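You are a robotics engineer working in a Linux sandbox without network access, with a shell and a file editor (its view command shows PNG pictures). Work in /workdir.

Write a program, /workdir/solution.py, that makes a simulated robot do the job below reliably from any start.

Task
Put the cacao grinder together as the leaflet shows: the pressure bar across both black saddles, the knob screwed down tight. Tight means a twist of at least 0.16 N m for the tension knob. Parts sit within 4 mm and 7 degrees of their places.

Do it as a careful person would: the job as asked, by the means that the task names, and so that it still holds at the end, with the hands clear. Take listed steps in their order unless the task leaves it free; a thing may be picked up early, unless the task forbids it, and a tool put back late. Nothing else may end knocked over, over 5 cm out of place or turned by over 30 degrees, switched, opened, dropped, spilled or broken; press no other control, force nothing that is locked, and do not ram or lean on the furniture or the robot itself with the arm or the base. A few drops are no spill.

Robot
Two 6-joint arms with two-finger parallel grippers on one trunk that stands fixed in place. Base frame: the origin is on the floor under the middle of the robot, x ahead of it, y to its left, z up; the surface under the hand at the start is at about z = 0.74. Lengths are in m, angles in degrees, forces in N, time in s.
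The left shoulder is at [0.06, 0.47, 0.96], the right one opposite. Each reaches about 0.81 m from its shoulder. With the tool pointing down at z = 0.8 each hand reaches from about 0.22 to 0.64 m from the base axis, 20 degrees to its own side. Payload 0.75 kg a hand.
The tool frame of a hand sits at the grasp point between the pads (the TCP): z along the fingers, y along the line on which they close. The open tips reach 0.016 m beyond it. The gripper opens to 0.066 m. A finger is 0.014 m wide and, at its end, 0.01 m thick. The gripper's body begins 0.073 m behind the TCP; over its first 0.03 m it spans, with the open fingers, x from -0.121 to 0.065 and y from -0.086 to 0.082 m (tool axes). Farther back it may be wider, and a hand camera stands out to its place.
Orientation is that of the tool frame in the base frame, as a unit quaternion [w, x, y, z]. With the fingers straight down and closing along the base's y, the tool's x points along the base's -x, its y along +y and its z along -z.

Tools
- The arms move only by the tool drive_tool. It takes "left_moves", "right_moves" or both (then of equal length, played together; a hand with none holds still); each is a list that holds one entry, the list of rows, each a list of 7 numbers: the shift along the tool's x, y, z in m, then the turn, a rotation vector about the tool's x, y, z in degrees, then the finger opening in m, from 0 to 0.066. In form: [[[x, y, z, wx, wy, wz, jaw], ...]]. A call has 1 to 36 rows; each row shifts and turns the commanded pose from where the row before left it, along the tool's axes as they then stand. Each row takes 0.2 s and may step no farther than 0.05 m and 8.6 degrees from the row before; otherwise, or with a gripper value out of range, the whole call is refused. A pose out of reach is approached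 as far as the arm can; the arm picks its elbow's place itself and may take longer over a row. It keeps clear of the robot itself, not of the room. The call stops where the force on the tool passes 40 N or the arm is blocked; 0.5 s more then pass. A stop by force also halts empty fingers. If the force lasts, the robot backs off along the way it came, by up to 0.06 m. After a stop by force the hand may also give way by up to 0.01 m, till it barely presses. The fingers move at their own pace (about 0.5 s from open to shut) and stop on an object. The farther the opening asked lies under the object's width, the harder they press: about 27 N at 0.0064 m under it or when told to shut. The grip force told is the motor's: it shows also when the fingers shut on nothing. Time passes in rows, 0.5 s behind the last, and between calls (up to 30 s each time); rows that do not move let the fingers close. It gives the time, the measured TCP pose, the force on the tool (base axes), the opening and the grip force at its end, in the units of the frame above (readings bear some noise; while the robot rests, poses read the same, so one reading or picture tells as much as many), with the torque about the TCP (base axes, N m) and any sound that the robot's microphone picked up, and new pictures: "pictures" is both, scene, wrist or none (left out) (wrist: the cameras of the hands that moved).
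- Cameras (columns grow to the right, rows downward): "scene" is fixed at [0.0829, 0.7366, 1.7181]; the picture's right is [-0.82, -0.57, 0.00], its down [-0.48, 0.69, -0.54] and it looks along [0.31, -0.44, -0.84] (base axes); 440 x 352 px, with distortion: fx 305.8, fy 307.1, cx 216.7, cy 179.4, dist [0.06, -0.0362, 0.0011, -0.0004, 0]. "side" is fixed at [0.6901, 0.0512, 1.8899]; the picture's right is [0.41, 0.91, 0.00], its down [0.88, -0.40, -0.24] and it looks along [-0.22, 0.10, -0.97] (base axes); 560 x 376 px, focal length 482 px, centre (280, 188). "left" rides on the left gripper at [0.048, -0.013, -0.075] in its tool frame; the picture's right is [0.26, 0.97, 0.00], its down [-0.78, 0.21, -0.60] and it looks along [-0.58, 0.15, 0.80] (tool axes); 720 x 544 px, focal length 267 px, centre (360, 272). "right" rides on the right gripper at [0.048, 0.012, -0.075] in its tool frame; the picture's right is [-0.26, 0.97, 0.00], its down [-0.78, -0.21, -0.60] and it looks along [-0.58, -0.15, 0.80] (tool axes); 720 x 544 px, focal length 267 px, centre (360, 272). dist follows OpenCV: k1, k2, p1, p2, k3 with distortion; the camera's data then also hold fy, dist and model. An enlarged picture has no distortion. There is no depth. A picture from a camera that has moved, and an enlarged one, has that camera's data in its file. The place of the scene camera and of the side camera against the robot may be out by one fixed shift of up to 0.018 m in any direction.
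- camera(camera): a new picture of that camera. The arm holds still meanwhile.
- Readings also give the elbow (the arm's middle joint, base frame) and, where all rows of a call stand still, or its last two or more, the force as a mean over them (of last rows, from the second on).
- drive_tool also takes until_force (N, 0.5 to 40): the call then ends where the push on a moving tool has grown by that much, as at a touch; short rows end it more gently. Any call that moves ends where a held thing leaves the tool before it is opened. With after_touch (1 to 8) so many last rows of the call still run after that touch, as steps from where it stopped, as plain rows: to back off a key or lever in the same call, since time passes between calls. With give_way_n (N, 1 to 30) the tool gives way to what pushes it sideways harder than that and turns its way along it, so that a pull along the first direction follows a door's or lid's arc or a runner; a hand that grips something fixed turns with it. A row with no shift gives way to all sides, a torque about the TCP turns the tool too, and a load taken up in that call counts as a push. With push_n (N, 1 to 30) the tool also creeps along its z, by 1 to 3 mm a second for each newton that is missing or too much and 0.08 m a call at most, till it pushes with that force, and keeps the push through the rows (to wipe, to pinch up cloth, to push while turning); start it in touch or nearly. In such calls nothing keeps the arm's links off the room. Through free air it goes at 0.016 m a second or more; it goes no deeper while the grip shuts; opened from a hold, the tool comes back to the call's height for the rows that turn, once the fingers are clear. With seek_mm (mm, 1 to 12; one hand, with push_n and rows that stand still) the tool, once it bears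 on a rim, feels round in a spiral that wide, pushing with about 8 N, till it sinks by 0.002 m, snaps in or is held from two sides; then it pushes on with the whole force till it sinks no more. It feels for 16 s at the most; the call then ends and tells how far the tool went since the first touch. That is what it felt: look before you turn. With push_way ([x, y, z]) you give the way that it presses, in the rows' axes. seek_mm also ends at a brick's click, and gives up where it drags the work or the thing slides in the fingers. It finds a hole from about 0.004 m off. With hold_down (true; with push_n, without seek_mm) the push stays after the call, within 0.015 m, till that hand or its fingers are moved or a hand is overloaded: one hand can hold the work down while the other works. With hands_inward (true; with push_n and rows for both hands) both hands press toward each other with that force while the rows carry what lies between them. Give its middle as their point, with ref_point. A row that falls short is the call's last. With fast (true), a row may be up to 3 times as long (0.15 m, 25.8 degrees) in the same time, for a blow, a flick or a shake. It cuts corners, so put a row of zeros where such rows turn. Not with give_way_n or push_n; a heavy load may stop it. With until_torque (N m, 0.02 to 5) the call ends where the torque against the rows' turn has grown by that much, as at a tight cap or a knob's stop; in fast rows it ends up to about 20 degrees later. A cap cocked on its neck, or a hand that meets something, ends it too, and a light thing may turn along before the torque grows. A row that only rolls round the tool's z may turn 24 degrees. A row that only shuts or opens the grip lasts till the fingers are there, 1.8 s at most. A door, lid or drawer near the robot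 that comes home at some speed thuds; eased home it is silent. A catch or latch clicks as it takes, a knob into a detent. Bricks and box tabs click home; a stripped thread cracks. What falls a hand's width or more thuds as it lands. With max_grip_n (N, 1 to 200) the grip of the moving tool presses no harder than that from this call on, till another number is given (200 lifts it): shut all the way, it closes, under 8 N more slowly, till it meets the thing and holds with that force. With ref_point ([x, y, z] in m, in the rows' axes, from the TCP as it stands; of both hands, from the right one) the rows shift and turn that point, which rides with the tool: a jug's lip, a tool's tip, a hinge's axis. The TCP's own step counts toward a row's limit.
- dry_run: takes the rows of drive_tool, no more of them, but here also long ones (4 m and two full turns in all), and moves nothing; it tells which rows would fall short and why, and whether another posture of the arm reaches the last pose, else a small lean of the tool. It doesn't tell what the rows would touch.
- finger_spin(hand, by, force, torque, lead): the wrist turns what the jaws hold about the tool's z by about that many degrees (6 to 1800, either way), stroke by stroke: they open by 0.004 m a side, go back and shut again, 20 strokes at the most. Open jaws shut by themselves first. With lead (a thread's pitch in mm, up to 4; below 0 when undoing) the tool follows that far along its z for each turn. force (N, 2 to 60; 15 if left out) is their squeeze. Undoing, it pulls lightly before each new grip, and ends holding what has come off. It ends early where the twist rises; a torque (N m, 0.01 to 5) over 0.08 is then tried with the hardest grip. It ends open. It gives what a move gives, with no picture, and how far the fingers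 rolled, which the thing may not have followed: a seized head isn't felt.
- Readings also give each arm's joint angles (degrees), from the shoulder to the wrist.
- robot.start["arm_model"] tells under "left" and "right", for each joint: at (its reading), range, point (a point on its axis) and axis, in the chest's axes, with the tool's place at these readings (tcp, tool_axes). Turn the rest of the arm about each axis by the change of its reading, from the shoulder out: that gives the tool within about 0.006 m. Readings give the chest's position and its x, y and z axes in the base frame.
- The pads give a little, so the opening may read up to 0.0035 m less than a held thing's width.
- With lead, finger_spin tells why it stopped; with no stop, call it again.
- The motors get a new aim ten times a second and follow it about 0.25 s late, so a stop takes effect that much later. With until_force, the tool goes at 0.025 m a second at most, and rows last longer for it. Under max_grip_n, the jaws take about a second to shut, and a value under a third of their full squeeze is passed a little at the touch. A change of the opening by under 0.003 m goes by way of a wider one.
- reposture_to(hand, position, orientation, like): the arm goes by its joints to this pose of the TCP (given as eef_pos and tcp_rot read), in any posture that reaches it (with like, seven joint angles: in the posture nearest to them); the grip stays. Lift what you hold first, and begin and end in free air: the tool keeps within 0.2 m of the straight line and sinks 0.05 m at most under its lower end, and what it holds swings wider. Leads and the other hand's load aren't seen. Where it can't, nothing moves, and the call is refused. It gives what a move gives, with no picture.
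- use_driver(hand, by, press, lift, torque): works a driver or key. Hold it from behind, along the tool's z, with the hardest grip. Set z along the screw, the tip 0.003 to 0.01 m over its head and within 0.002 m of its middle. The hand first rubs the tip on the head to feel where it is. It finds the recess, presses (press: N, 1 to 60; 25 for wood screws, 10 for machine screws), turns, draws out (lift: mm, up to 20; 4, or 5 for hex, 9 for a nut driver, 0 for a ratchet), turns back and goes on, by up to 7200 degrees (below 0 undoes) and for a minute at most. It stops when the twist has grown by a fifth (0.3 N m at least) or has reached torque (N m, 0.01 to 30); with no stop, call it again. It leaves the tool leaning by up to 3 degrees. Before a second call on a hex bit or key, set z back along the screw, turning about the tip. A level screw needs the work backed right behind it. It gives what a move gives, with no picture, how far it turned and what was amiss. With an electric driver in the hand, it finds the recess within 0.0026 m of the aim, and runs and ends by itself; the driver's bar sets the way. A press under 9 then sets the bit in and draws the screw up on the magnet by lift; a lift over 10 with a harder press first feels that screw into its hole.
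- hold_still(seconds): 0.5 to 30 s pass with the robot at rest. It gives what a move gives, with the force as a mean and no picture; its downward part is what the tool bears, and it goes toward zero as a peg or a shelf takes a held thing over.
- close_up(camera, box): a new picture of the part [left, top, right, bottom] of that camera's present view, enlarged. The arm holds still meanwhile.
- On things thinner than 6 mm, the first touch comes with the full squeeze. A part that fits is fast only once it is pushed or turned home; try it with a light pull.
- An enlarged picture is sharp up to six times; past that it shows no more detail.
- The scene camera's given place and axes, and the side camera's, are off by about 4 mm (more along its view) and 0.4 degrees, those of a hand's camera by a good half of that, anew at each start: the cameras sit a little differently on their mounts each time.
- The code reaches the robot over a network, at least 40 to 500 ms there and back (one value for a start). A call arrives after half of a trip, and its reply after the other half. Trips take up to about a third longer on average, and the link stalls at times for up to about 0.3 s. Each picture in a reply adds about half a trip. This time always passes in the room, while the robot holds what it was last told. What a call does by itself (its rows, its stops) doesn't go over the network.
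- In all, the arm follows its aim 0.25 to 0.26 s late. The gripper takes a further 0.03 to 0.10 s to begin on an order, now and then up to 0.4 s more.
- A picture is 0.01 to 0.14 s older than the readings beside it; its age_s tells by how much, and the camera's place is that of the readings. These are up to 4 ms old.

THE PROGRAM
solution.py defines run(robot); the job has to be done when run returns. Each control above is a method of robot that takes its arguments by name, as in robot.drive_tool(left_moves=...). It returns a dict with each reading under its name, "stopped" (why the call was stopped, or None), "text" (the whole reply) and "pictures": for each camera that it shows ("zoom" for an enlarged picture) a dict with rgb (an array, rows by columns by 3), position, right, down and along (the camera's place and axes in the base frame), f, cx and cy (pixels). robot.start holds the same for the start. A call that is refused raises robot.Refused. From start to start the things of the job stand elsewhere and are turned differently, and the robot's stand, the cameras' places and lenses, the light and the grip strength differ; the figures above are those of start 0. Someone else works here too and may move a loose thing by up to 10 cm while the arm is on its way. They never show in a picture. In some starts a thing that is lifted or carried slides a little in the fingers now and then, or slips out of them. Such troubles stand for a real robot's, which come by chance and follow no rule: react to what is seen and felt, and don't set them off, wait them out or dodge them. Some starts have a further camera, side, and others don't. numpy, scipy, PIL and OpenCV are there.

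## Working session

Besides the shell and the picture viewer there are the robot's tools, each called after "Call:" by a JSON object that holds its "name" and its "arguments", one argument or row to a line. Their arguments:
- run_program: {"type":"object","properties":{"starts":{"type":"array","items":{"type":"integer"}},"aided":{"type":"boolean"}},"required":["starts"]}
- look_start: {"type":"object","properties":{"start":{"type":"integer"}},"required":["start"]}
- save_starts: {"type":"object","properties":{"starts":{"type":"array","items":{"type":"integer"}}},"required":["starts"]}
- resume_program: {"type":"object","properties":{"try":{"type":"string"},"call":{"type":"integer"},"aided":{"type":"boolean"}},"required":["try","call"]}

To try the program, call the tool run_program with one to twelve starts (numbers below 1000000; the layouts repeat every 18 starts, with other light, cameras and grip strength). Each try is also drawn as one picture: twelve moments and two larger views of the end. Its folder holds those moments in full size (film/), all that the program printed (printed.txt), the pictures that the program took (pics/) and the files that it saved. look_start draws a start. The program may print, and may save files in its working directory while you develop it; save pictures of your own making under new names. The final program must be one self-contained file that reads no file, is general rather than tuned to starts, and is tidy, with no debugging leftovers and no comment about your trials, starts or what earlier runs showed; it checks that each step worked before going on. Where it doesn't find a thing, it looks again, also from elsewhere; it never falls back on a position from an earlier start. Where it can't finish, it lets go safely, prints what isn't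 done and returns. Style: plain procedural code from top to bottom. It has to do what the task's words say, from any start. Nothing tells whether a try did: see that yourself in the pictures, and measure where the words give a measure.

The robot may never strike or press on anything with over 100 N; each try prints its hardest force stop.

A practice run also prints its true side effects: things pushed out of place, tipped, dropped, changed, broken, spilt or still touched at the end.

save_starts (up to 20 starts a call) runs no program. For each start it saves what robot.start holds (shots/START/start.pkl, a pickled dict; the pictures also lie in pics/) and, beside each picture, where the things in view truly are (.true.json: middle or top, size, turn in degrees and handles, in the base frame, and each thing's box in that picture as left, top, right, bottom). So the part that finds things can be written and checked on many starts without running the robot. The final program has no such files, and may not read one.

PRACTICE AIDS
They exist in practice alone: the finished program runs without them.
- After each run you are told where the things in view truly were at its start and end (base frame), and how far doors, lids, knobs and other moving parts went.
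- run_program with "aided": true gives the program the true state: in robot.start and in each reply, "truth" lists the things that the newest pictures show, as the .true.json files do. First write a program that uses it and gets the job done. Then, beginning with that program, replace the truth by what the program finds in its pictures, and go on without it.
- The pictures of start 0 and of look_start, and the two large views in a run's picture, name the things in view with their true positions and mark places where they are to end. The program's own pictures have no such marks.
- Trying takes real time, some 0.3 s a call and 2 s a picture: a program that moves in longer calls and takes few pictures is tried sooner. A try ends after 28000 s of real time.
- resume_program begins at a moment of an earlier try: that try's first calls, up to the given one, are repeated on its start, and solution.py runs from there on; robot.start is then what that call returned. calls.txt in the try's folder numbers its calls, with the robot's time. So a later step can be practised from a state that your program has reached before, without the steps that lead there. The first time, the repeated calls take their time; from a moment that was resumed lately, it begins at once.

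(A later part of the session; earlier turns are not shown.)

```bash
mkdir -p /workdir/dev && cd /workdir/dev && cat > base0.py <<'E'
import numpy as np, cv2, time, pickle
from scipy.spatial.transform import Rotation as Rot
np.set_printoptions(precision=4,suppress=True,linewidth=200)
def rot(v): return Rot.from_rotvec(v,degrees=True).as_matrix()
def rotvec(R): return Rot.from_matrix(R).as_rotvec(degrees=True)
def frame(R=np.eye(3),p=(0,0,0)):
    T=np.eye(4);T[:3,:3]=R;T[:3,3]=p;return T
inv=np.linalg.inv
def pose(r,h):
    q=r[h+'_tcp_rot']; return frame(Rot.from_quat([q[1],q[2],q[3],q[0]]).as_matrix(),r[h+'_eef_pos'])
SIDE={'left':1,'right':-1}
DOWN=np.diag([-1.,1,-1])
def links(h,q):
    s=SIDE[h]
    A=frame(rot([0,0,-s*q[0]]),[0.06,s*0.47,0.96])
    B=A@frame(rot([0,q[1],0]))
    C=B@frame(rot([0,q[2]-90,0]),[0.05955,0,0.3])
    D=C@frame(rot([-s*q[3],0,0]),[0.2,0,0])
    E=D@frame(rot([0,q[4],0]),[0.1,0,0])
    F=E@frame(rot([-s*q[5],0,0]))@frame(rot([0,90,0]),[0.2,0,0])
    return A,B,C,D,E,F
def fk(h,q): return links(h,q)[-1]
def joints(r,h): return np.delete(np.array(r[h+'_joint angles']),2)
def ik(h,T):
    s=SIDE[h]
    w=T[:3,3]-0.2*T[:3,2]-[0.06,s*0.47,0.96]
    az=np.degrees(np.arctan2(w[1],w[0])); r=np.hypot(w[0],w[1]); d=np.hypot(r,w[2])
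    L=np.hypot(0.05955,0.3); a0=np.degrees(np.arctan2(0.05955,0.3))
    c=(L*L+d*d-0.09)/(2*L*d)
    if abs(c)>1: return None
    el=np.degrees(np.arctan2(w[2],r)+np.arccos(c))
    q1=90-el-a0
    e=L*np.array([np.cos(np.radians(el)),np.sin(np.radians(el))])
    fp=-np.degrees(np.arctan2(w[2]-e[1],r-e[0]))
    q2=fp+90-q1
    M=(rot([0,0,az])@rot([0,fp,0])).T@T[:3,:3]@rot([0,-90,0])
    a,b,c=Rot.from_matrix(M).as_euler('XYX',degrees=True)
    return np.array([-s*az,q1,q2,-s*a,b,-s*c])
class Arm:
    def __init__(s,robot,h):
        s.robot=robot;s.h=h;s.r=robot.start;s.cmd=pose(s.r,h);s.jaw=0.066;s.log=[]
    def rows(s,Ts,jaw=None,**kw):
        if jaw is not None: s.jaw=jaw
        rows=[]
        for T in Ts:
            D=inv(s.cmd)@T; rows.append([float(x) for x in (*D[:3,3],*rotvec(D[:3,:3]),s.jaw)]); s.cmd=T
        for i in range(0,len(rows),36):
            s.r=getattr(s.robot,'drive_tool')(**{s.h+'_moves':[rows[i:i+36]]},**kw)
            if s.r['stopped']: print('stopped',s.r['stopped']); break
        s.log.append((s.cmd.copy(),{k:v for k,v in s.r.items() if k not in('pictures','text')}))
        return s.r
    def line(s,T,step=0.04,astep=8,**kw):
        A=s.cmd; v=rotvec(A[:3,:3].T@T[:3,:3]); d=T[:3,3]-A[:3,3]
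        n=int(max(1,np.ceil(np.linalg.norm(d)/step),np.ceil(np.linalg.norm(v)/astep)))
        return s.rows([frame(A[:3,:3]@rot(v*k/n),A[:3,3]+d*k/n) for k in range(1,n+1)],**kw)
    def now(s): return pose(s.r,s.h)
def down(p,yaw=0,pitch=0,roll=0):
    # pitch>0: fingers point forward (along the heading yaw)
    return frame(rot([0,0,yaw])@rot([0,-pitch,0])@rot([roll,0,0])@DOWN,p)
def campose(p): return frame(np.stack([p['right'],p['down'],p['along']],1),p['position'])
def project(p,X):
    c=(np.asarray(X)-p['position'])@np.stack([p['right'],p['down'],p['along']],1)
    return c[...,:2]/c[...,2:]*p['f']+[p['cx'],p['cy']]
def box_at(uv,z,W=720,H=544):
    w,h=W/z,H/z; x=float(np.clip(uv[0]-w/2,0,W-w)); y=float(np.clip(uv[1]-h/2,0,H-h)); return [x,y,x+w,y+h]
E
python3 - <<'E'
import sys; sys.path.insert(0,'/workdir/dev')
from base0 import *
for s in range(0,18,3):
    d=pickle.load(open(f'/workdir/shots/{s}/start.pkl','rb'))
    for h in SIDE:
        q=np.delete(d['arm_model'][h]['at'],2); T=fk(h,q); P=pose(d,h); C=inv(T)@campose(d['pictures'][h])
        print(s,h,(T[:3,3]-P[:3,3])*1000,rotvec(T[:3,:3].T@P[:3,:3]),ik(h,P)-q,C[:3,3]*1000,rotvec(C[:3,:3]))
E
```

```text
0 left [ 0.0399  0.0673 -0.4272] [ 0.0546  0.0093 -0.057 ] [-0.0127  0.0056 -0.0918  0.0447  0.0513  0.0572] [ 48.1666 -11.893  -75.0315] [-31.2658 -23.9882  72.313 ]
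0 right [-0.0261 -0.0347 -0.2386] [ 0.0189 -0.0509  0.0853] [ 0.0208  0.0098 -0.0629 -0.053   0.0391  0.0969] [ 47.6205  13.0311 -74.7745] [-25.7802 -33.3728 100.7773]
3 left [-0.0426  0.0348 -0.1379] [ 0.0031  0.0265 -0.0862] [-0.0117  0.0233 -0.0616  0.0228  0.052   0.0755] [ 48.4527 -13.5531 -75.01  ] [-31.1775 -23.9806  72.4505]
3 right [-0.0047  0.0768  0.005 ] [ 0.0995 -0.0579  0.0434] [ 0.0405  0.0206 -0.0303 -0.1064  0.0527  0.0787] [ 47.9604  12.4802 -74.6497] [-25.6874 -33.3892 100.8967]
6 left [-0.0266  0.0531 -0.5358] [-0.0603 -0.1439 -0.0175] [ 0.0692 -0.0469 -0.0383 -0.1345  0.0079  0.0894] [ 48.2371 -11.1903 -74.9353] [-31.3184 -24.0143  72.4104]
6 right [-0.0386 -0.0789 -0.4736] [-0.0411  0.0076  0.0038] [-0.0114  0.0094 -0.1056  0.027   0.0642 -0.0036] [ 47.5712  13.1773 -74.5407] [-25.8126 -33.3645 100.8663]
9 left [-0.1345 -0.2108 -0.3374] [-0.0974  0.0611 -0.1024] [-0.0249  0.0689 -0.1657 -0.0124  0.2112  0.0773] [ 48.2108 -13.853  -74.8262] [-31.2849 -23.9975  72.3826]
9 right [ 0.0182 -0.1201 -0.1969] [-0.1099  0.0242 -0.0061] [-0.034  -0.0258 -0.0028  0.0985 -0.0253 -0.0429] [ 47.8599  12.7682 -74.613 ] [-25.7941 -33.3673 100.8203]
12 left [ 0.1482  0.0231 -0.2401] [-0.0097 -0.009  -0.1009] [ 0.0292  0.0001 -0.0482 -0.0135  0.0495  0.1259] [ 47.2854 -13.8194 -74.8601] [-31.1928 -24.0353  72.351 ]
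12 right [-0.3203 -0.0285 -0.339 ] [ 0.0243 -0.0063  0.0355] [-0.0246  0.1029 -0.2404 -0.0179  0.156   0.0063] [ 47.5043  12.2857 -74.7963] [-25.7215 -33.4572 100.7987]
15 left [ 0.105  -0.07   -0.4798] [ 0.0021  0.0086 -0.0299] [ 0.0015 -0.0215 -0.0597  0.0081  0.0849  0.0316] [ 47.6851 -14.4036 -74.7558] [-31.1973 -23.9552  72.4919]
15 right [-0.0241 -0.2036 -0.334 ] [0.0008 0.0369 0.0701] [ 0.0014  0.0512 -0.1363  0.0282  0.1088  0.0714] [ 47.9105  12.3162 -74.6095] [-25.6585 -33.3624 100.9131]
```

```bash
cd /workdir; cat > solution.py <<'E'
import sys; sys.path.insert(0,'/workdir/dev')
from base0 import *
def run(robot):
    A={h:Arm(robot,h) for h in SIDE}
    shots=[]
    def snap(a,X,zs,name):
        p=a.r['pictures'][a.h]; shots.append((name,a.h,1,a.r,p))
        for z in zs:
            r=robot.close_up(camera=a.h,box=box_at(project(p,X),z)); shots.append((name,a.h,z,a.r,r['pictures']['zoom']))
    th=robot.start['truth']
    base=[t for t in th if t['name']=='grinder base'][0]['centre']
    A['right'].line(down([0.3,-0.4,1.05],20))
    for h in SIDE:
        a=A[h]; s=SIDE[h]
        for t in th:
            X=np.array(t['centre'])
            if (X[1]>0.05)!=(h=='left'): continue
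            az=np.degrees(np.arctan2(X[1]-s*0.47,X[0]-0.06)); rad=np.hypot(X[1]-s*0.47,X[0]-0.06)
            big=max(t['size'])>0.1
            if t['name']=='grinder base': X=X+[0,0,0.06]
            for (dy,pit,rol) in [(0,0,0),(0,35,0),(70,15,0),(-60,0,25)]:
                if rad<0.33: pit=min(pit,10)
                T=down(X,az+dy,pit,rol); T[:3,3]-=T[:3,2]*(0.10 if big else 0.075)
                q=ik(h,T)
                if q is None or q[4]>124 or q[1]<-60: continue
                U=a.cmd.copy();U[2,3]=1.02; V=T.copy();V[2,3]=1.02
                if np.linalg.norm(U[:2,3]-V[:2,3])>0.08:
                    a.line(U);a.line(V)
                a.line(T,pictures='wrist')
                snap(a,X,[2.5] if big else [3.5],t['name'])
        U=a.cmd.copy();U[2,3]=1.05;a.line(U)
        a.line(down([0.3,s*0.5,1.05],0))
    pickle.dump([(n,h,z,{k:v for k,v in r.items() if k!='pictures'},p) for n,h,z,r,p in shots],open('shots.pkl','wb'))
    pickle.dump({h:A[h].log for h in A},open('log.pkl','wb'))
E
```

```text
(no output)
```

Call:
{"name": "run_program", "arguments": {
  "starts": [0],
  "aided": true
}}

```text
start 0: the program ran to its end; ended at 271 s after 153 calls; force stops 1, the hardest at 51 N; side effects: none; picture: runs/004_start0/film.png
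truly, at the start (base frame, m): grinder base middle [0.525, 0.322, 0.858], turned 86.0 degrees; grinder drum middle [0.568, 0.579, 0.79], turned -157.0 degrees; thrust ring middle [0.293, 0.5, 0.758], turned -142.0 degrees; runner cradle middle [0.544, 0.112, 0.783], turned -90.0 degrees; stone runner middle [0.398, 0.536, 0.78], turned 98.0 degrees; runner saddle middle [0.405, -0.085, 0.766], turned 89.0 degrees; drum scraper middle [0.639, -0.08, 0.758], turned -67.0 degrees; spring seat middle [0.296, 0.56, 0.758], turned 144.0 degrees; stone runner middle [0.385, 0.742, 0.78], turned -11.0 degrees; runner saddle middle [0.511, -0.14, 0.759], turned 49.0 degrees; drum scraper middle [0.472, -0.033, 0.759], turned -125.0 degrees; spring seat middle [0.362, -0.011, 0.758], turned 106.0 degrees; pressure bar middle [0.333, 0.17, 0.759], turned -117.0 degrees; pressure spring middle [0.303, 0.394, 0.764], turned -92.0 degrees; tension knob middle [0.294, 0.349, 0.766], turned -111.0 degrees; scraper holder middle [0.554, -0.033, 0.774], turned -90.0 degrees
truly, at the end (base frame, m): grinder base middle [0.525, 0.322, 0.858], turned 86.0 degrees; grinder drum middle [0.568, 0.579, 0.79], turned -157.0 degrees; thrust ring middle [0.293, 0.5, 0.758], turned -142.0 degrees; runner cradle middle [0.544, 0.112, 0.783], turned -90.0 degrees; stone runner middle [0.398, 0.536, 0.78], turned 98.0 degrees; runner saddle middle [0.381, -0.091, 0.762], turned 91.0 degrees; drum scraper middle [0.655, -0.105, 0.754], turned -49.0 degrees; spring seat middle [0.296, 0.56, 0.758], turned 144.0 degrees; stone runner middle [0.385, 0.742, 0.78], turned -11.0 degrees; runner saddle middle [0.527, -0.152, 0.748], turned 49.0 degrees; drum scraper middle [0.489, -0.038, 0.759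], turned -81.0 degrees; spring seat middle [0.37, -0.016, 0.758], turned 96.0 degrees; pressure bar middle [0.333, 0.17, 0.759], turned -117.0 degrees; pressure spring middle [0.303, 0.394, 0.764], turned -92.0 degrees; tension knob middle [0.294, 0.349, 0.766], turned -111.0 degrees; runner rest middle [0.355, 0.627, 0.759], turned -90.0 degrees
stopped stopped in row 5 (right hand): the force on the tool passed its limit at 51 N (the readings are from after the stop); the commanded pose is now the measured one
```

```bash
cd /workdir; cat > dev/mont.py <<'E'
import cv2,numpy as np
def montage(ims,cols,path,w=None,labels=None):
    ims=[im if im.ndim==3 else np.dstack([im]*3) for im in ims]
    if w: ims=[cv2.resize(im,(w,int(w*ims[0].shape[0]/ims[0].shape[1])),interpolation=cv2.INTER_AREA if w<im.shape[1] else cv2.INTER_CUBIC) for im in ims]
    ims=[np.ascontiguousarray(im).astype(np.uint8) for im in ims]
    if labels:
        for im,l in zip(ims,labels): cv2.putText(im,str(l),(3,14),0,0.45,(255,255,0),1,cv2.LINE_AA)
    while len(ims)%cols: ims.append(np.zeros_like(ims[0]))
    cv2.imwrite(path,np.vstack([np.hstack(ims[i:i+cols]) for i in range(0,len(ims),cols)])[...,::-1])
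E
python3 - <<'E'
import sys; sys.path.insert(0,'/workdir/dev')
from base0 import *; from mont import *
L=pickle.load(open('runs/004_start0/log.pkl','rb'))
for i,(c,r) in enumerate(L['right']):
    if r['stopped']: print(i,L['right'][i-1][0][:3,3],c[:3,3],r['right_eef_pos'],r['right_joint angles'],r['right_wrist_force'])
S=pickle.load(open('runs/004_start0/shots.pkl','rb'))
print([(i,s[0],s[1][0]) for i,s in enumerate(S) if s[2]>1])
Z=[(i,s) for i,s in enumerate(S) if s[2]>1]
sel=[(i,s) for i,s in Z if s[0] in('runner cradle',)]
montage([s[4]['rgb'] for i,s in sel],2,'pics/a.png',labels=[i for i,s in sel])
sel=[(i,s) for i,s in Z if s[0] in('grinder base','grinder drum')]
montage([s[4]['rgb'] for i,s in sel],3,'pics/b.png',w=540,labels=[i for i,s in sel])
E
```

```text
13 [ 0.511 -0.14   1.02 ] [ 0.511 -0.14   0.834] [0.5143, -0.1346, 0.759] [36.3, 56.4, 0.0, 56.8, 0.5, 65.1, -3.2] [1.9, 2.3, 4.6]
[(1, 'grinder base', 'l'), (3, 'grinder base', 'l'), (5, 'grinder base', 'l'), (7, 'grinder base', 'l'), (9, 'grinder drum', 'l'), (11, 'grinder drum', 'l'), (13, 'grinder drum', 'l'), (15, 'grinder drum', 'l'), (17, 'thrust ring', 'l'), (19, 'thrust ring', 'l'), (21, 'thrust ring', 'l'), (23, 'thrust ring', 'l'), (25, 'runner cradle', 'l'), (27, 'runner cradle', 'l'), (29, 'runner cradle', 'l'), (31, 'stone runner', 'l'), (33, 'stone runner', 'l'), (35, 'stone runner', 'l'), (37, 'stone runner', 'l'), (39, 'spring seat', 'l'), (41, 'spring seat', 'l'), (43, 'spring seat', 'l'), (45, 'spring seat', 'l'), (47, 'stone runner', 'l'), (49, 'stone runner', 'l'), (51, 'stone runner', 'l'), (53, 'stone runner', 'l'), (55, 'pressure bar', 'l'), (57, 'pressure bar', 'l'), (59, 'pressure bar', 'l'), (61, 'pressure bar', 'l'), (63, 'pressure spring', 'l'), (65, 'pressure spring', 'l'), (67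, 'pressure spring', 'l'), (69, 'pressure spring', 'l'), (71, 'tension knob', 'l'), (73, 'tension knob', 'l'), (75, 'tension knob', 'l'), (77, 'tension knob', 'l'), (79, 'runner saddle', 'r'), (81, 'runner saddle', 'r'), (83, 'runner saddle', 'r'), (85, 'runner saddle', 'r'), (87, 'drum scraper', 'r'), (89, 'drum scraper', 'r'), (91, 'runner saddle', 'r'), (93, 'runner saddle', 'r'), (95, 'runner saddle', 'r'), (97, 'runner saddle', 'r'), (99, 'drum scraper', 'r'), (101, 'drum scraper', 'r'), (103, 'drum scraper', 'r'), (105, 'drum scraper', 'r'), (107, 'spring seat', 'r'), (109, 'spring seat', 'r'), (111, 'spring seat', 'r'), (113, 'spring seat', 'r'), (115, 'scraper holder', 'r'), (117, 'scraper holder', 'r')]
```

View /workdir/pics/a.png

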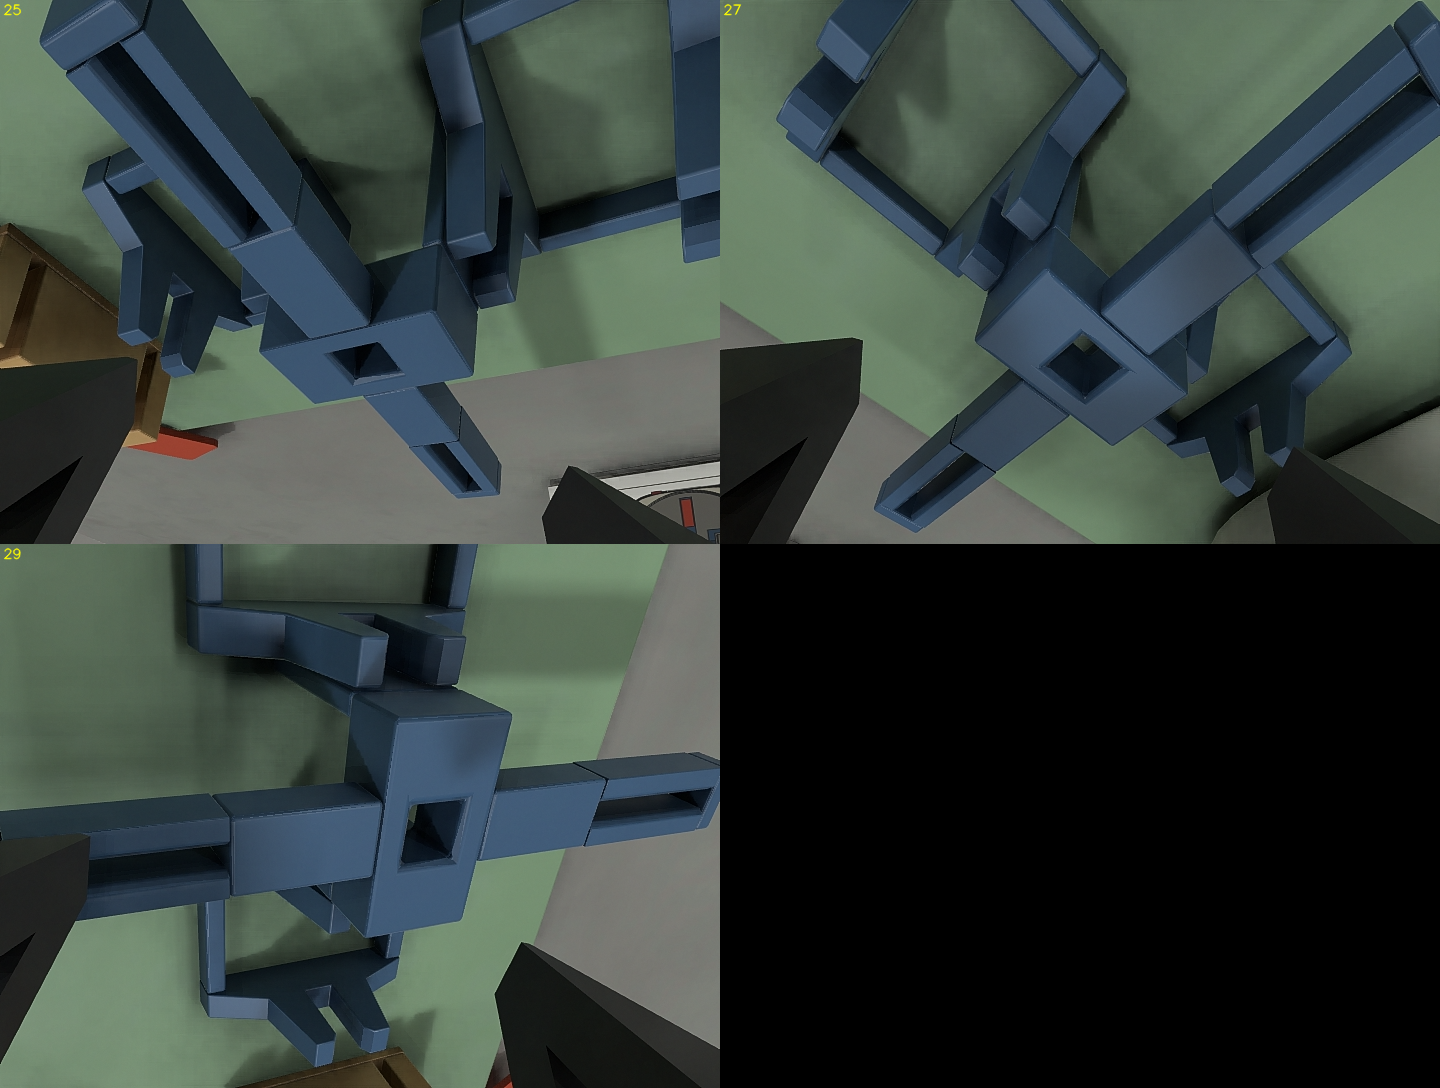

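View /workdir/pics/b.png

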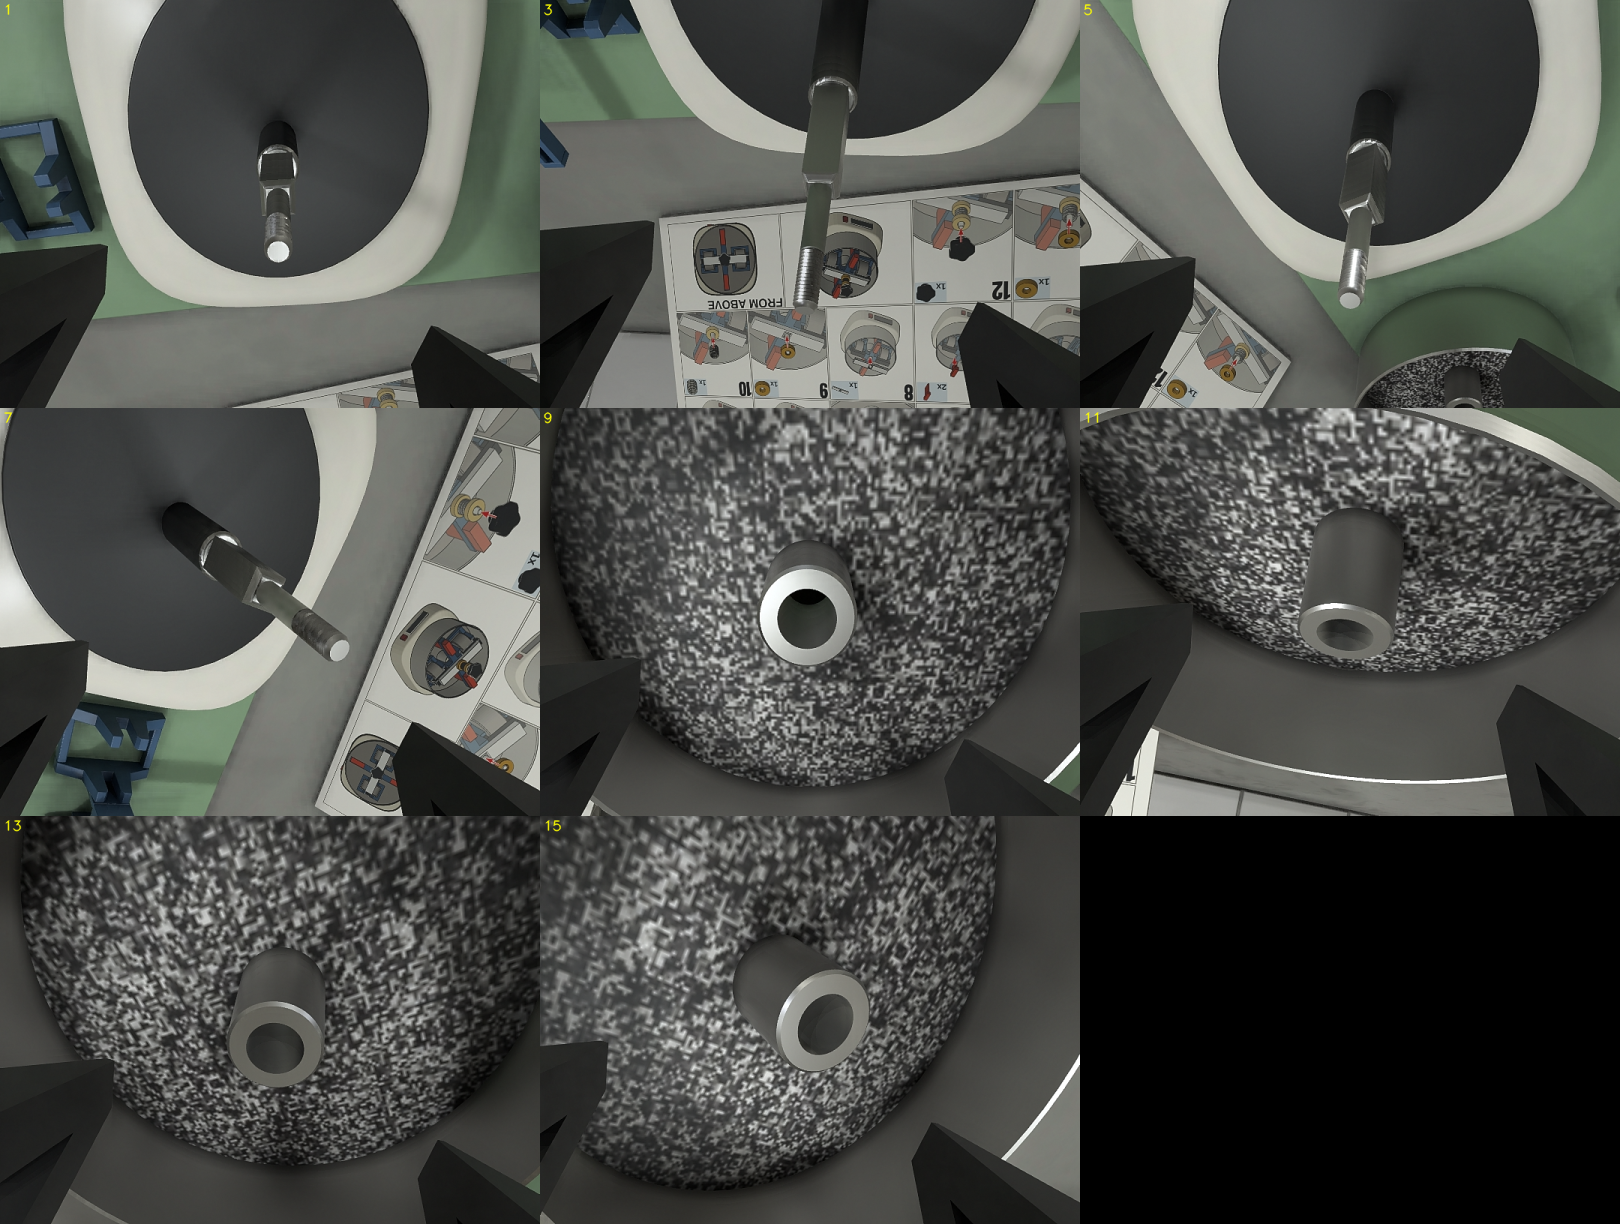

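```bash
cd /workdir; python3 - <<'E'
import sys; sys.path.insert(0,'/workdir/dev')
from base0 import *; from mont import *
L=pickle.load(open('runs/004_start0/log.pkl','rb'))
for i,(c,r) in enumerate(L['right'][:14]):
    print(i,c[:3,3],r['right_eef_pos'],[k for k in r if not k.startswith(('left_','right_','chest'))][3:])
S=pickle.load(open('runs/004_start0/shots.pkl','rb'))
def crop(i):
    im=S[i][4]['rgb']; return im[22:522,110:610]
ids=[17,19,31,33,35,37,39,41,55,57,63,65,71,73,75,77]
montage([crop(i) for i in ids],4,'pics/a.png',w=400,labels=ids)
ids=[79,81,83,85,87,89,91,93,95,99,101,103]
montage([S[i][4]['rgb'] for i in ids],4,'pics/b.png',w=400,labels=ids)
E
```

```text
0 [ 0.3  -0.4   1.05] [0.3035, -0.3987, 1.0476] ['truth']
1 [ 0.3  -0.4   1.02] [0.2997, -0.4019, 1.0254] ['truth']
2 [ 0.405 -0.085  1.02 ] [0.4064, -0.088, 1.0234] ['truth']
3 [ 0.405 -0.085  0.841] [0.4084, -0.0834, 0.8514] ['truth']
4 [ 0.3763 -0.117   0.8274] [0.3763, -0.1177, 0.8192] ['truth']
5 [ 0.4142 -0.1021  0.8384] [0.4136, -0.1019, 0.8439] ['truth']
6 [ 0.3985 -0.116   0.834 ] [0.3971, -0.1168, 0.8244] ['truth']
7 [ 0.3985 -0.116   1.02  ] [0.3953, -0.1155, 1.006] ['truth']
8 [ 0.6033 -0.104   1.02  ] [0.5985, -0.104, 1.0226] ['truth']
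9 [ 0.6033 -0.104   0.8194] [0.6044, -0.1012, 0.828] ['truth']
10 [ 0.6251 -0.1085  0.826 ] [0.6238, -0.1061, 0.8286] ['truth']
11 [ 0.6251 -0.1085  1.02  ] [0.6219, -0.1065, 0.8611] ["right joints allow a turn about the tool's z of", 'truth']
12 [ 0.511 -0.14   1.02 ] [0.5087, -0.1419, 0.8469] ['truth']
13 [ 0.511 -0.14   0.834] [0.5143, -0.1346, 0.759] ['stops so far', 'stopped in row 5 (right hand)', 'truth']
```

View /workdir/pics/a.png

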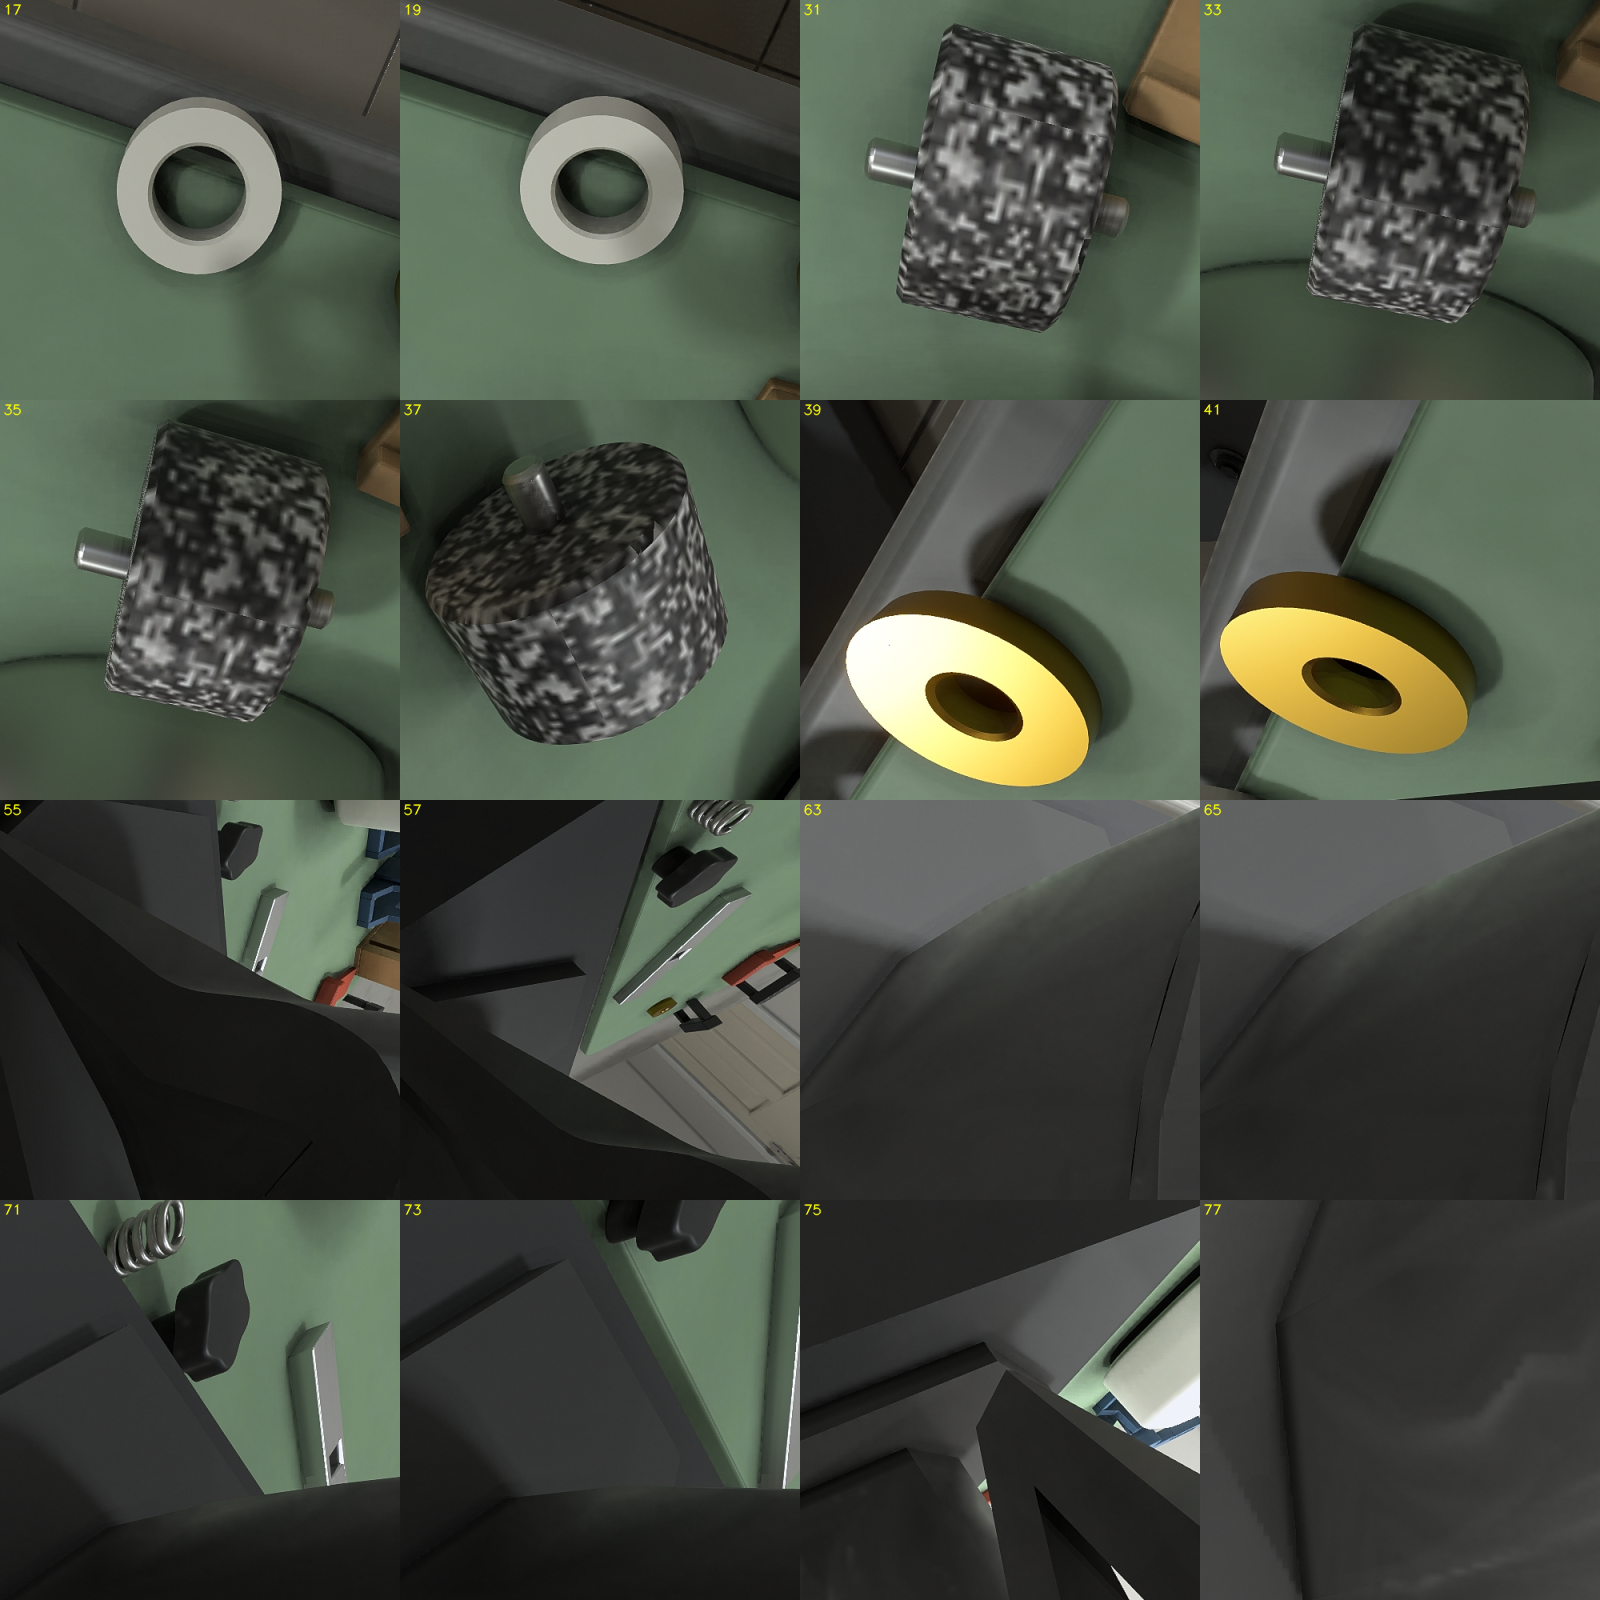

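View /workdir/pics/b.png

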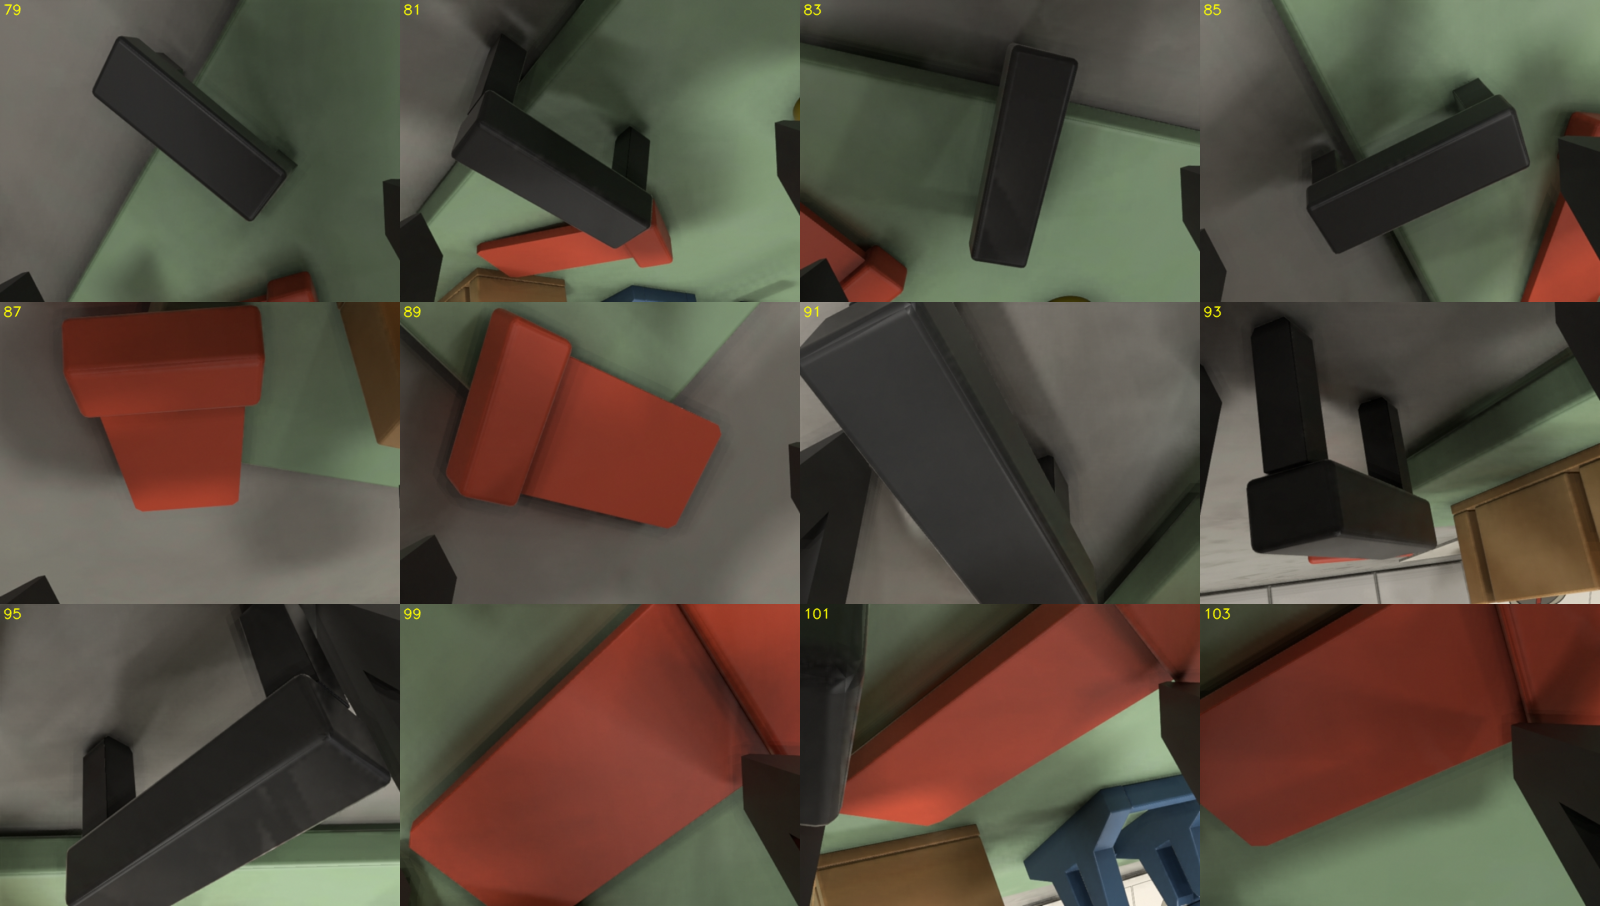

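```bash
cd /workdir; cat >> dev/base0.py <<'E'
QLO=np.array([-170,-100,4,-172,-103,-172.]);QHI=np.array([170,68,176,172,124,172.])
def ikok(h,T):
    q=ik(h,T)
    if q is None or (q<QLO).any() or (q>QHI).any(): return None
    return q
def jmove(a,q1,speed=1.0,**kw):
    q0=a.q
    n=1
    while True:
        Ts=[fk(a.h,q0+(q1-q0)*k/n) for k in range(n+1)]
        if all(np.linalg.norm(A[:3,3]-B[:3,3])<0.045*speed and np.linalg.norm(rotvec(A[:3,:3].T@B[:3,:3]))<8.2*speed for A,B in zip(Ts,Ts[1:])): break
        n+=1
    a.q=q1.copy()
    return a.rows(Ts[1:],**kw)
def raised(h,T,z):
    # same azimuth, higher up, pitched outward until reachable
    s=SIDE[h]; az=np.degrees(np.arctan2(T[1,3]-s*0.47,T[0,3]-0.06)); ax=rot([0,0,az])@[0,-1,0]
    for t in range(0,60,3):
        U=frame(rot(ax*t)@T[:3,:3],[T[0,3],T[1,3],z]); q=ikok(h,U)
        if q is not None and q[2]>12: return q
E
cat > solution.py <<'E'
import sys; sys.path.insert(0,'/workdir/dev')
from base0 import *
def run(robot):
    A={h:Arm(robot,h) for h in SIDE}
    for h in A: A[h].q=ik(h,A[h].cmd)
    shots=[]
    def snap(a,X,zs,name):
        p=a.r['pictures'][a.h]; shots.append((name,a.h,1,a.r,p))
        for z in zs:
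            r=robot.close_up(camera=a.h,box=box_at(project(p,X),z)); shots.append((name,a.h,z,a.r,r['pictures']['zoom']))
    th=robot.start['truth']
    jmove(A['right'],ik('right',down([0.35,-0.45,1.03],20)))
    rng=np.random.default_rng(0)
    for h in SIDE:
        a=A[h]; s=SIDE[h]; seen=set()
        for t in th:
            X=np.array(t['centre'])
            if t['name'] in seen or 'holder' in t['name'] or 'board' in t['name']: continue
            az=np.degrees(np.arctan2(X[1]-s*0.47,X[0]-0.06)); rad=np.hypot(X[1]-s*0.47,X[0]-0.06)
            if (X[1]>0.0)!=(h=='left') and 'cradle' not in t['name']: continue
            seen.add(t['name'])
            big=max(t['size'])>0.1
            if t['name']=='grinder base': X=X+[0,0,0.03]
            k=0;first=True
            n=14 if 'cradle' in t['name'] else 6 if big else 4
            for tr in range(300):
                if k>=n: break
                T=down(X,az+rng.uniform(-100,100),rng.uniform(-22,35),rng.uniform(-25,25))
                T[:3,3]-=T[:3,2]*(rng.uniform(0.13,0.2) if big else 0.075)+T[:3,0]*(0.04 if big else 0.01)
                q=ikok(h,T)
                if q is None or q[2]<15 or T[0,3]<0.26 or abs(q[3])>80: continue
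                if not big and (T[:3,3]-0.073*T[:3,2])[0]<0.28: continue
                if first:
                    jmove(a,raised(h,a.cmd,1.03));jmove(a,raised(h,T,1.03));first=False
                jmove(a,q,pictures='wrist');k+=1
                snap(a,X,[2.0] if big else [3.5],t['name'])
        jmove(a,raised(h,a.cmd,1.03))
        jmove(a,ik(h,down([0.35,s*0.5,1.03],0)))
    pickle.dump([(n,h,z,{k:v for k,v in r.items() if k!='pictures'},p) for n,h,z,r,p in shots],open('shots.pkl','wb'))
    pickle.dump({h:A[h].log for h in A},open('log.pkl','wb'))
E
```

```text
(no output)
```

Call:
{"name": "run_program", "arguments": {
  "starts": [2,12],
  "aided": true
}}

```text
start 2: the program ran to its end; ended at 292 s after 187 calls; force stops 1, the hardest at 42 N; side effects: none; picture: runs/005_start2/film.png
truly, at the start (base frame, m): grinder base middle [0.515, 0.215, 0.858], turned -90.0 degrees; grinder drum middle [0.577, 0.451, 0.79], turned 99.0 degrees; thrust ring middle [0.413, 0.427, 0.758], turned 177.0 degrees; runner cradle middle [0.551, 0.0, 0.783], turned -90.0 degrees; stone runner middle [0.367, 0.607, 0.78], turned -154.0 degrees; runner saddle middle [0.301, 0.027, 0.766], turned 177.0 degrees; drum scraper middle [0.44, -0.189, 0.759], turned -129.0 degrees; spring seat middle [0.399, 0.378, 0.758], turned 81.0 degrees; stone runner middle [0.318, 0.418, 0.78], turned -22.0 degrees; runner saddle middle [0.632, -0.209, 0.766], turned 146.0 degrees; drum scraper middle [0.466, -0.107, 0.759], turned -36.0 degrees; spring seat middle [0.384, 0.245, 0.758], turned 42.0 degrees; pressure bar middle [0.36, -0.074, 0.759], turned -115.0 degrees; pressure spring middle [0.442, 0.482, 0.764], turned 35.0 degrees; tension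 knob middle [0.395, 0.033, 0.766], turned -110.0 degrees; scraper holder middle [0.561, -0.145, 0.774], turned -90.0 degrees
truly, at the end (base frame, m): grinder base middle [0.515, 0.215, 0.858], turned -90.0 degrees; grinder drum middle [0.519, 0.409, 0.79], turned 103.0 degrees; thrust ring middle [0.408, 0.429, 0.758], turned 179.0 degrees; runner cradle middle [0.551, 0.0, 0.783], turned -90.0 degrees; stone runner middle [0.367, 0.607, 0.78], turned -154.0 degrees; runner saddle middle [0.301, 0.027, 0.766], turned 177.0 degrees; drum scraper middle [0.44, -0.189, 0.759], turned -129.0 degrees; spring seat middle [0.399, 0.378, 0.758], turned 81.0 degrees; stone runner middle [0.318, 0.418, 0.78], turned -22.0 degrees; runner saddle middle [0.632, -0.209, 0.766], turned 146.0 degrees; drum scraper middle [0.466, -0.107, 0.759], turned -36.0 degrees; spring seat middle [0.384, 0.245, 0.758], turned 42.0 degrees; pressure bar middle [0.36, -0.074, 0.759], turned -115.0 degrees; pressure spring middle [0.442, 0.482, 0.764], turned 35.0 degrees; tension knob middle [0.395, 0.033, 0.766], turned -110.0 degrees; runner rest middle [0.36, 0.515, 0.759], turned -90.0 degrees
stopped stopped in row 9 (left hand): the force on the tool passed its limit at 42 N (the readings are from after the stop); the commanded pose is now the measured one

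start 12: the program ran to its end; ended at 339 s after 171 calls; force stops 2, the hardest at 50 N; side effects: none; picture: runs/005_start12/film.png
truly, at the start (base frame, m): grinder base middle [0.511, 0.306, 0.858], turned -91.0 degrees; grinder drum middle [0.598, 0.547, 0.79], turned 2.0 degrees; thrust ring middle [0.36, 0.3, 0.758], turned 151.0 degrees; runner cradle middle [0.543, 0.107, 0.783], turned 94.0 degrees; stone runner middle [0.324, 0.471, 0.78], turned -136.0 degrees; runner saddle middle [0.344, 0.192, 0.773], turned 40.0 degrees; drum scraper middle [0.3, 0.047, 0.759], turned 176.0 degrees; spring seat middle [0.393, 0.492, 0.758], turned 139.0 degrees; stone runner middle [0.401, 0.696, 0.78], turned -154.0 degrees; runner saddle middle [0.411, 0.033, 0.773], turned -91.0 degrees; drum scraper middle [0.566, -0.163, 0.745], turned -37.0 degrees; spring seat middle [0.395, 0.116, 0.758], turned 1.0 degrees; pressure bar middle [0.351, 0.039, 0.759], turned -91.0 degrees; pressure spring middle [0.322, 0.715, 0.764], turned 88.0 degrees; tension knob middle [0.419, -0.067, 0.766], turned -27.0 degrees; scraper holder middle [0.549, -0.055, 0.774], turned -91.0 degrees
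truly, at the end (base frame, m): grinder base middle [0.408, 0.3, 0.862], turned -129.0 degrees; grinder drum middle [0.598, 0.547, 0.79], turned 2.0 degrees; thrust ring middle [0.303, 0.322, 0.758], turned 146.0 degrees; runner cradle middle [0.615, 0.097, 0.783], turned 125.0 degrees; stone runner middle [0.324, 0.471, 0.78], turned -136.0 degrees; runner saddle middle [0.34, 0.189, 0.773], turned 43.0 degrees; drum scraper middle [0.3, 0.047, 0.759], turned 176.0 degrees; spring seat middle [0.393, 0.492, 0.758], turned 139.0 degrees; stone runner middle [0.401, 0.696, 0.78], turned -154.0 degrees; runner saddle middle [0.441, 0.017, 0.762], turned -87.0 degrees; drum scraper middle [0.566, -0.163, 0.745], turned -37.0 degrees; spring seat middle [0.395, 0.116, 0.758], turned 1.0 degrees; pressure bar middle [0.351, 0.039, 0.759], turned -91.0 degrees; pressure spring middle [0.322, 0.715, 0.764], turned 88.0 degrees; tension knob middle [0.419, -0.067, 0.766], turned -27.0 degrees; green cutting board middle [0.472, 0.306, 0.747], turned -91.0 degrees
stopped stopped in row 5 (left hand): the force on the tool passed its limit at 50 N (the readings are from after the stop); the commanded pose is now the measured one
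stopped stopped in row 12 (left hand): the arm was blocked; the commanded pose is now the measured one
stopped stopped in row 3 (left hand): the arm was blocked (forearm on something outside); the commanded pose is now the measured one
stopped stopped in row 22 (left hand): the force on the tool passed its limit at 40 N (the readings are from after the stop); the commanded pose is now the measured one
```

```bash
cd /workdir; python3 - <<'E'
import sys; sys.path.insert(0,'/workdir/dev')
from base0 import *; from mont import *
for run in ['005_start2','005_start12']:
    L=pickle.load(open(f'runs/{run}/log.pkl','rb'))
    for h in L: print(run,h,[(i,r['t']) for i,(c,r) in enumerate(L[h]) if r['stopped'] or np.linalg.norm(c[:3,3]-r[h+'_eef_pos'])>0.02][:4],len(L[h]))
    S=pickle.load(open(f'runs/{run}/shots.pkl','rb'))
    d={}
    for i,s in enumerate(S):
        if s[2]>1: d.setdefault((s[0],s[1][0]),[]).append((i,s[3]['t']))
    print({k:(v[0],v[-1]) for k,v in d.items()})
E
```

```text
005_start2 left [(16, 48.9), (31, 85.2), (59, 164.6), (61, 169.8)] 70
005_start2 right [(7, 206.9), (11, 219.7), (13, 224.7), (15, 230.5)] 39
{('grinder base', 'l'): ((1, 7.1), (11, 24.8)), ('grinder drum', 'l'): ((13, 30.1), (23, 47.4)), ('thrust ring', 'l'): ((25, 52.2), (31, 59.8)), ('runner cradle', 'l'): ((33, 65.9), (59, 103.8)), ('stone runner', 'l'): ((61, 111.2), (67, 121.6)), ('runner saddle', 'l'): ((69, 129.1), (75, 137.9)), ('spring seat', 'l'): ((77, 147.7), (83, 155.6)), ('pressure spring', 'l'): ((85, 161.6), (91, 169.8)), ('tension knob', 'l'): ((93, 176.6), (99, 186.8)), ('runner cradle', 'r'): ((101, 194.8), (127, 234.2)), ('drum scraper', 'r'): ((129, 239.5), (135, 247.2)), ('runner saddle', 'r'): ((137, 254.0), (143, 264.5)), ('pressure bar', 'r'): ((145, 271.6),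 (155, 286.2))}
005_start12 left [(16, 65.2), (18, 70.5), (19, 73.9), (20, 78.4)] 78
005_start12 right [(4, 276.5), (6, 285.7), (10, 298.4), (15, 314.9)] 23
{('grinder base', 'l'): ((1, 8.9), (11, 32.2)), ('grinder drum', 'l'): ((13, 39.3), (23, 62.6)), ('thrust ring', 'l'): ((25, 70.5), (31, 81.3)), ('runner cradle', 'l'): ((33, 88.9), (59, 135.6)), ('stone runner', 'l'): ((61, 143.0), (67, 154.8)), ('runner saddle', 'l'): ((69, 163.2), (75, 175.4)), ('drum scraper', 'l'): ((77, 184.0), (83, 196.0)), ('spring seat', 'l'): ((85, 201.0), (91, 210.4)), ('pressure bar', 'l'): ((93, 218.5), (103, 242.2)), ('pressure spring', 'l'): ((105, 248.3), (111, 262.0)), ('runner cradle', 'r'): ((113, 273.9), (123, 293.4)), ('drum scraper', 'r'): ((125, 300.4), (131, 311.7)), ('tension knob', 'r'): ((133, 320.1), (139, 331.5))}
```

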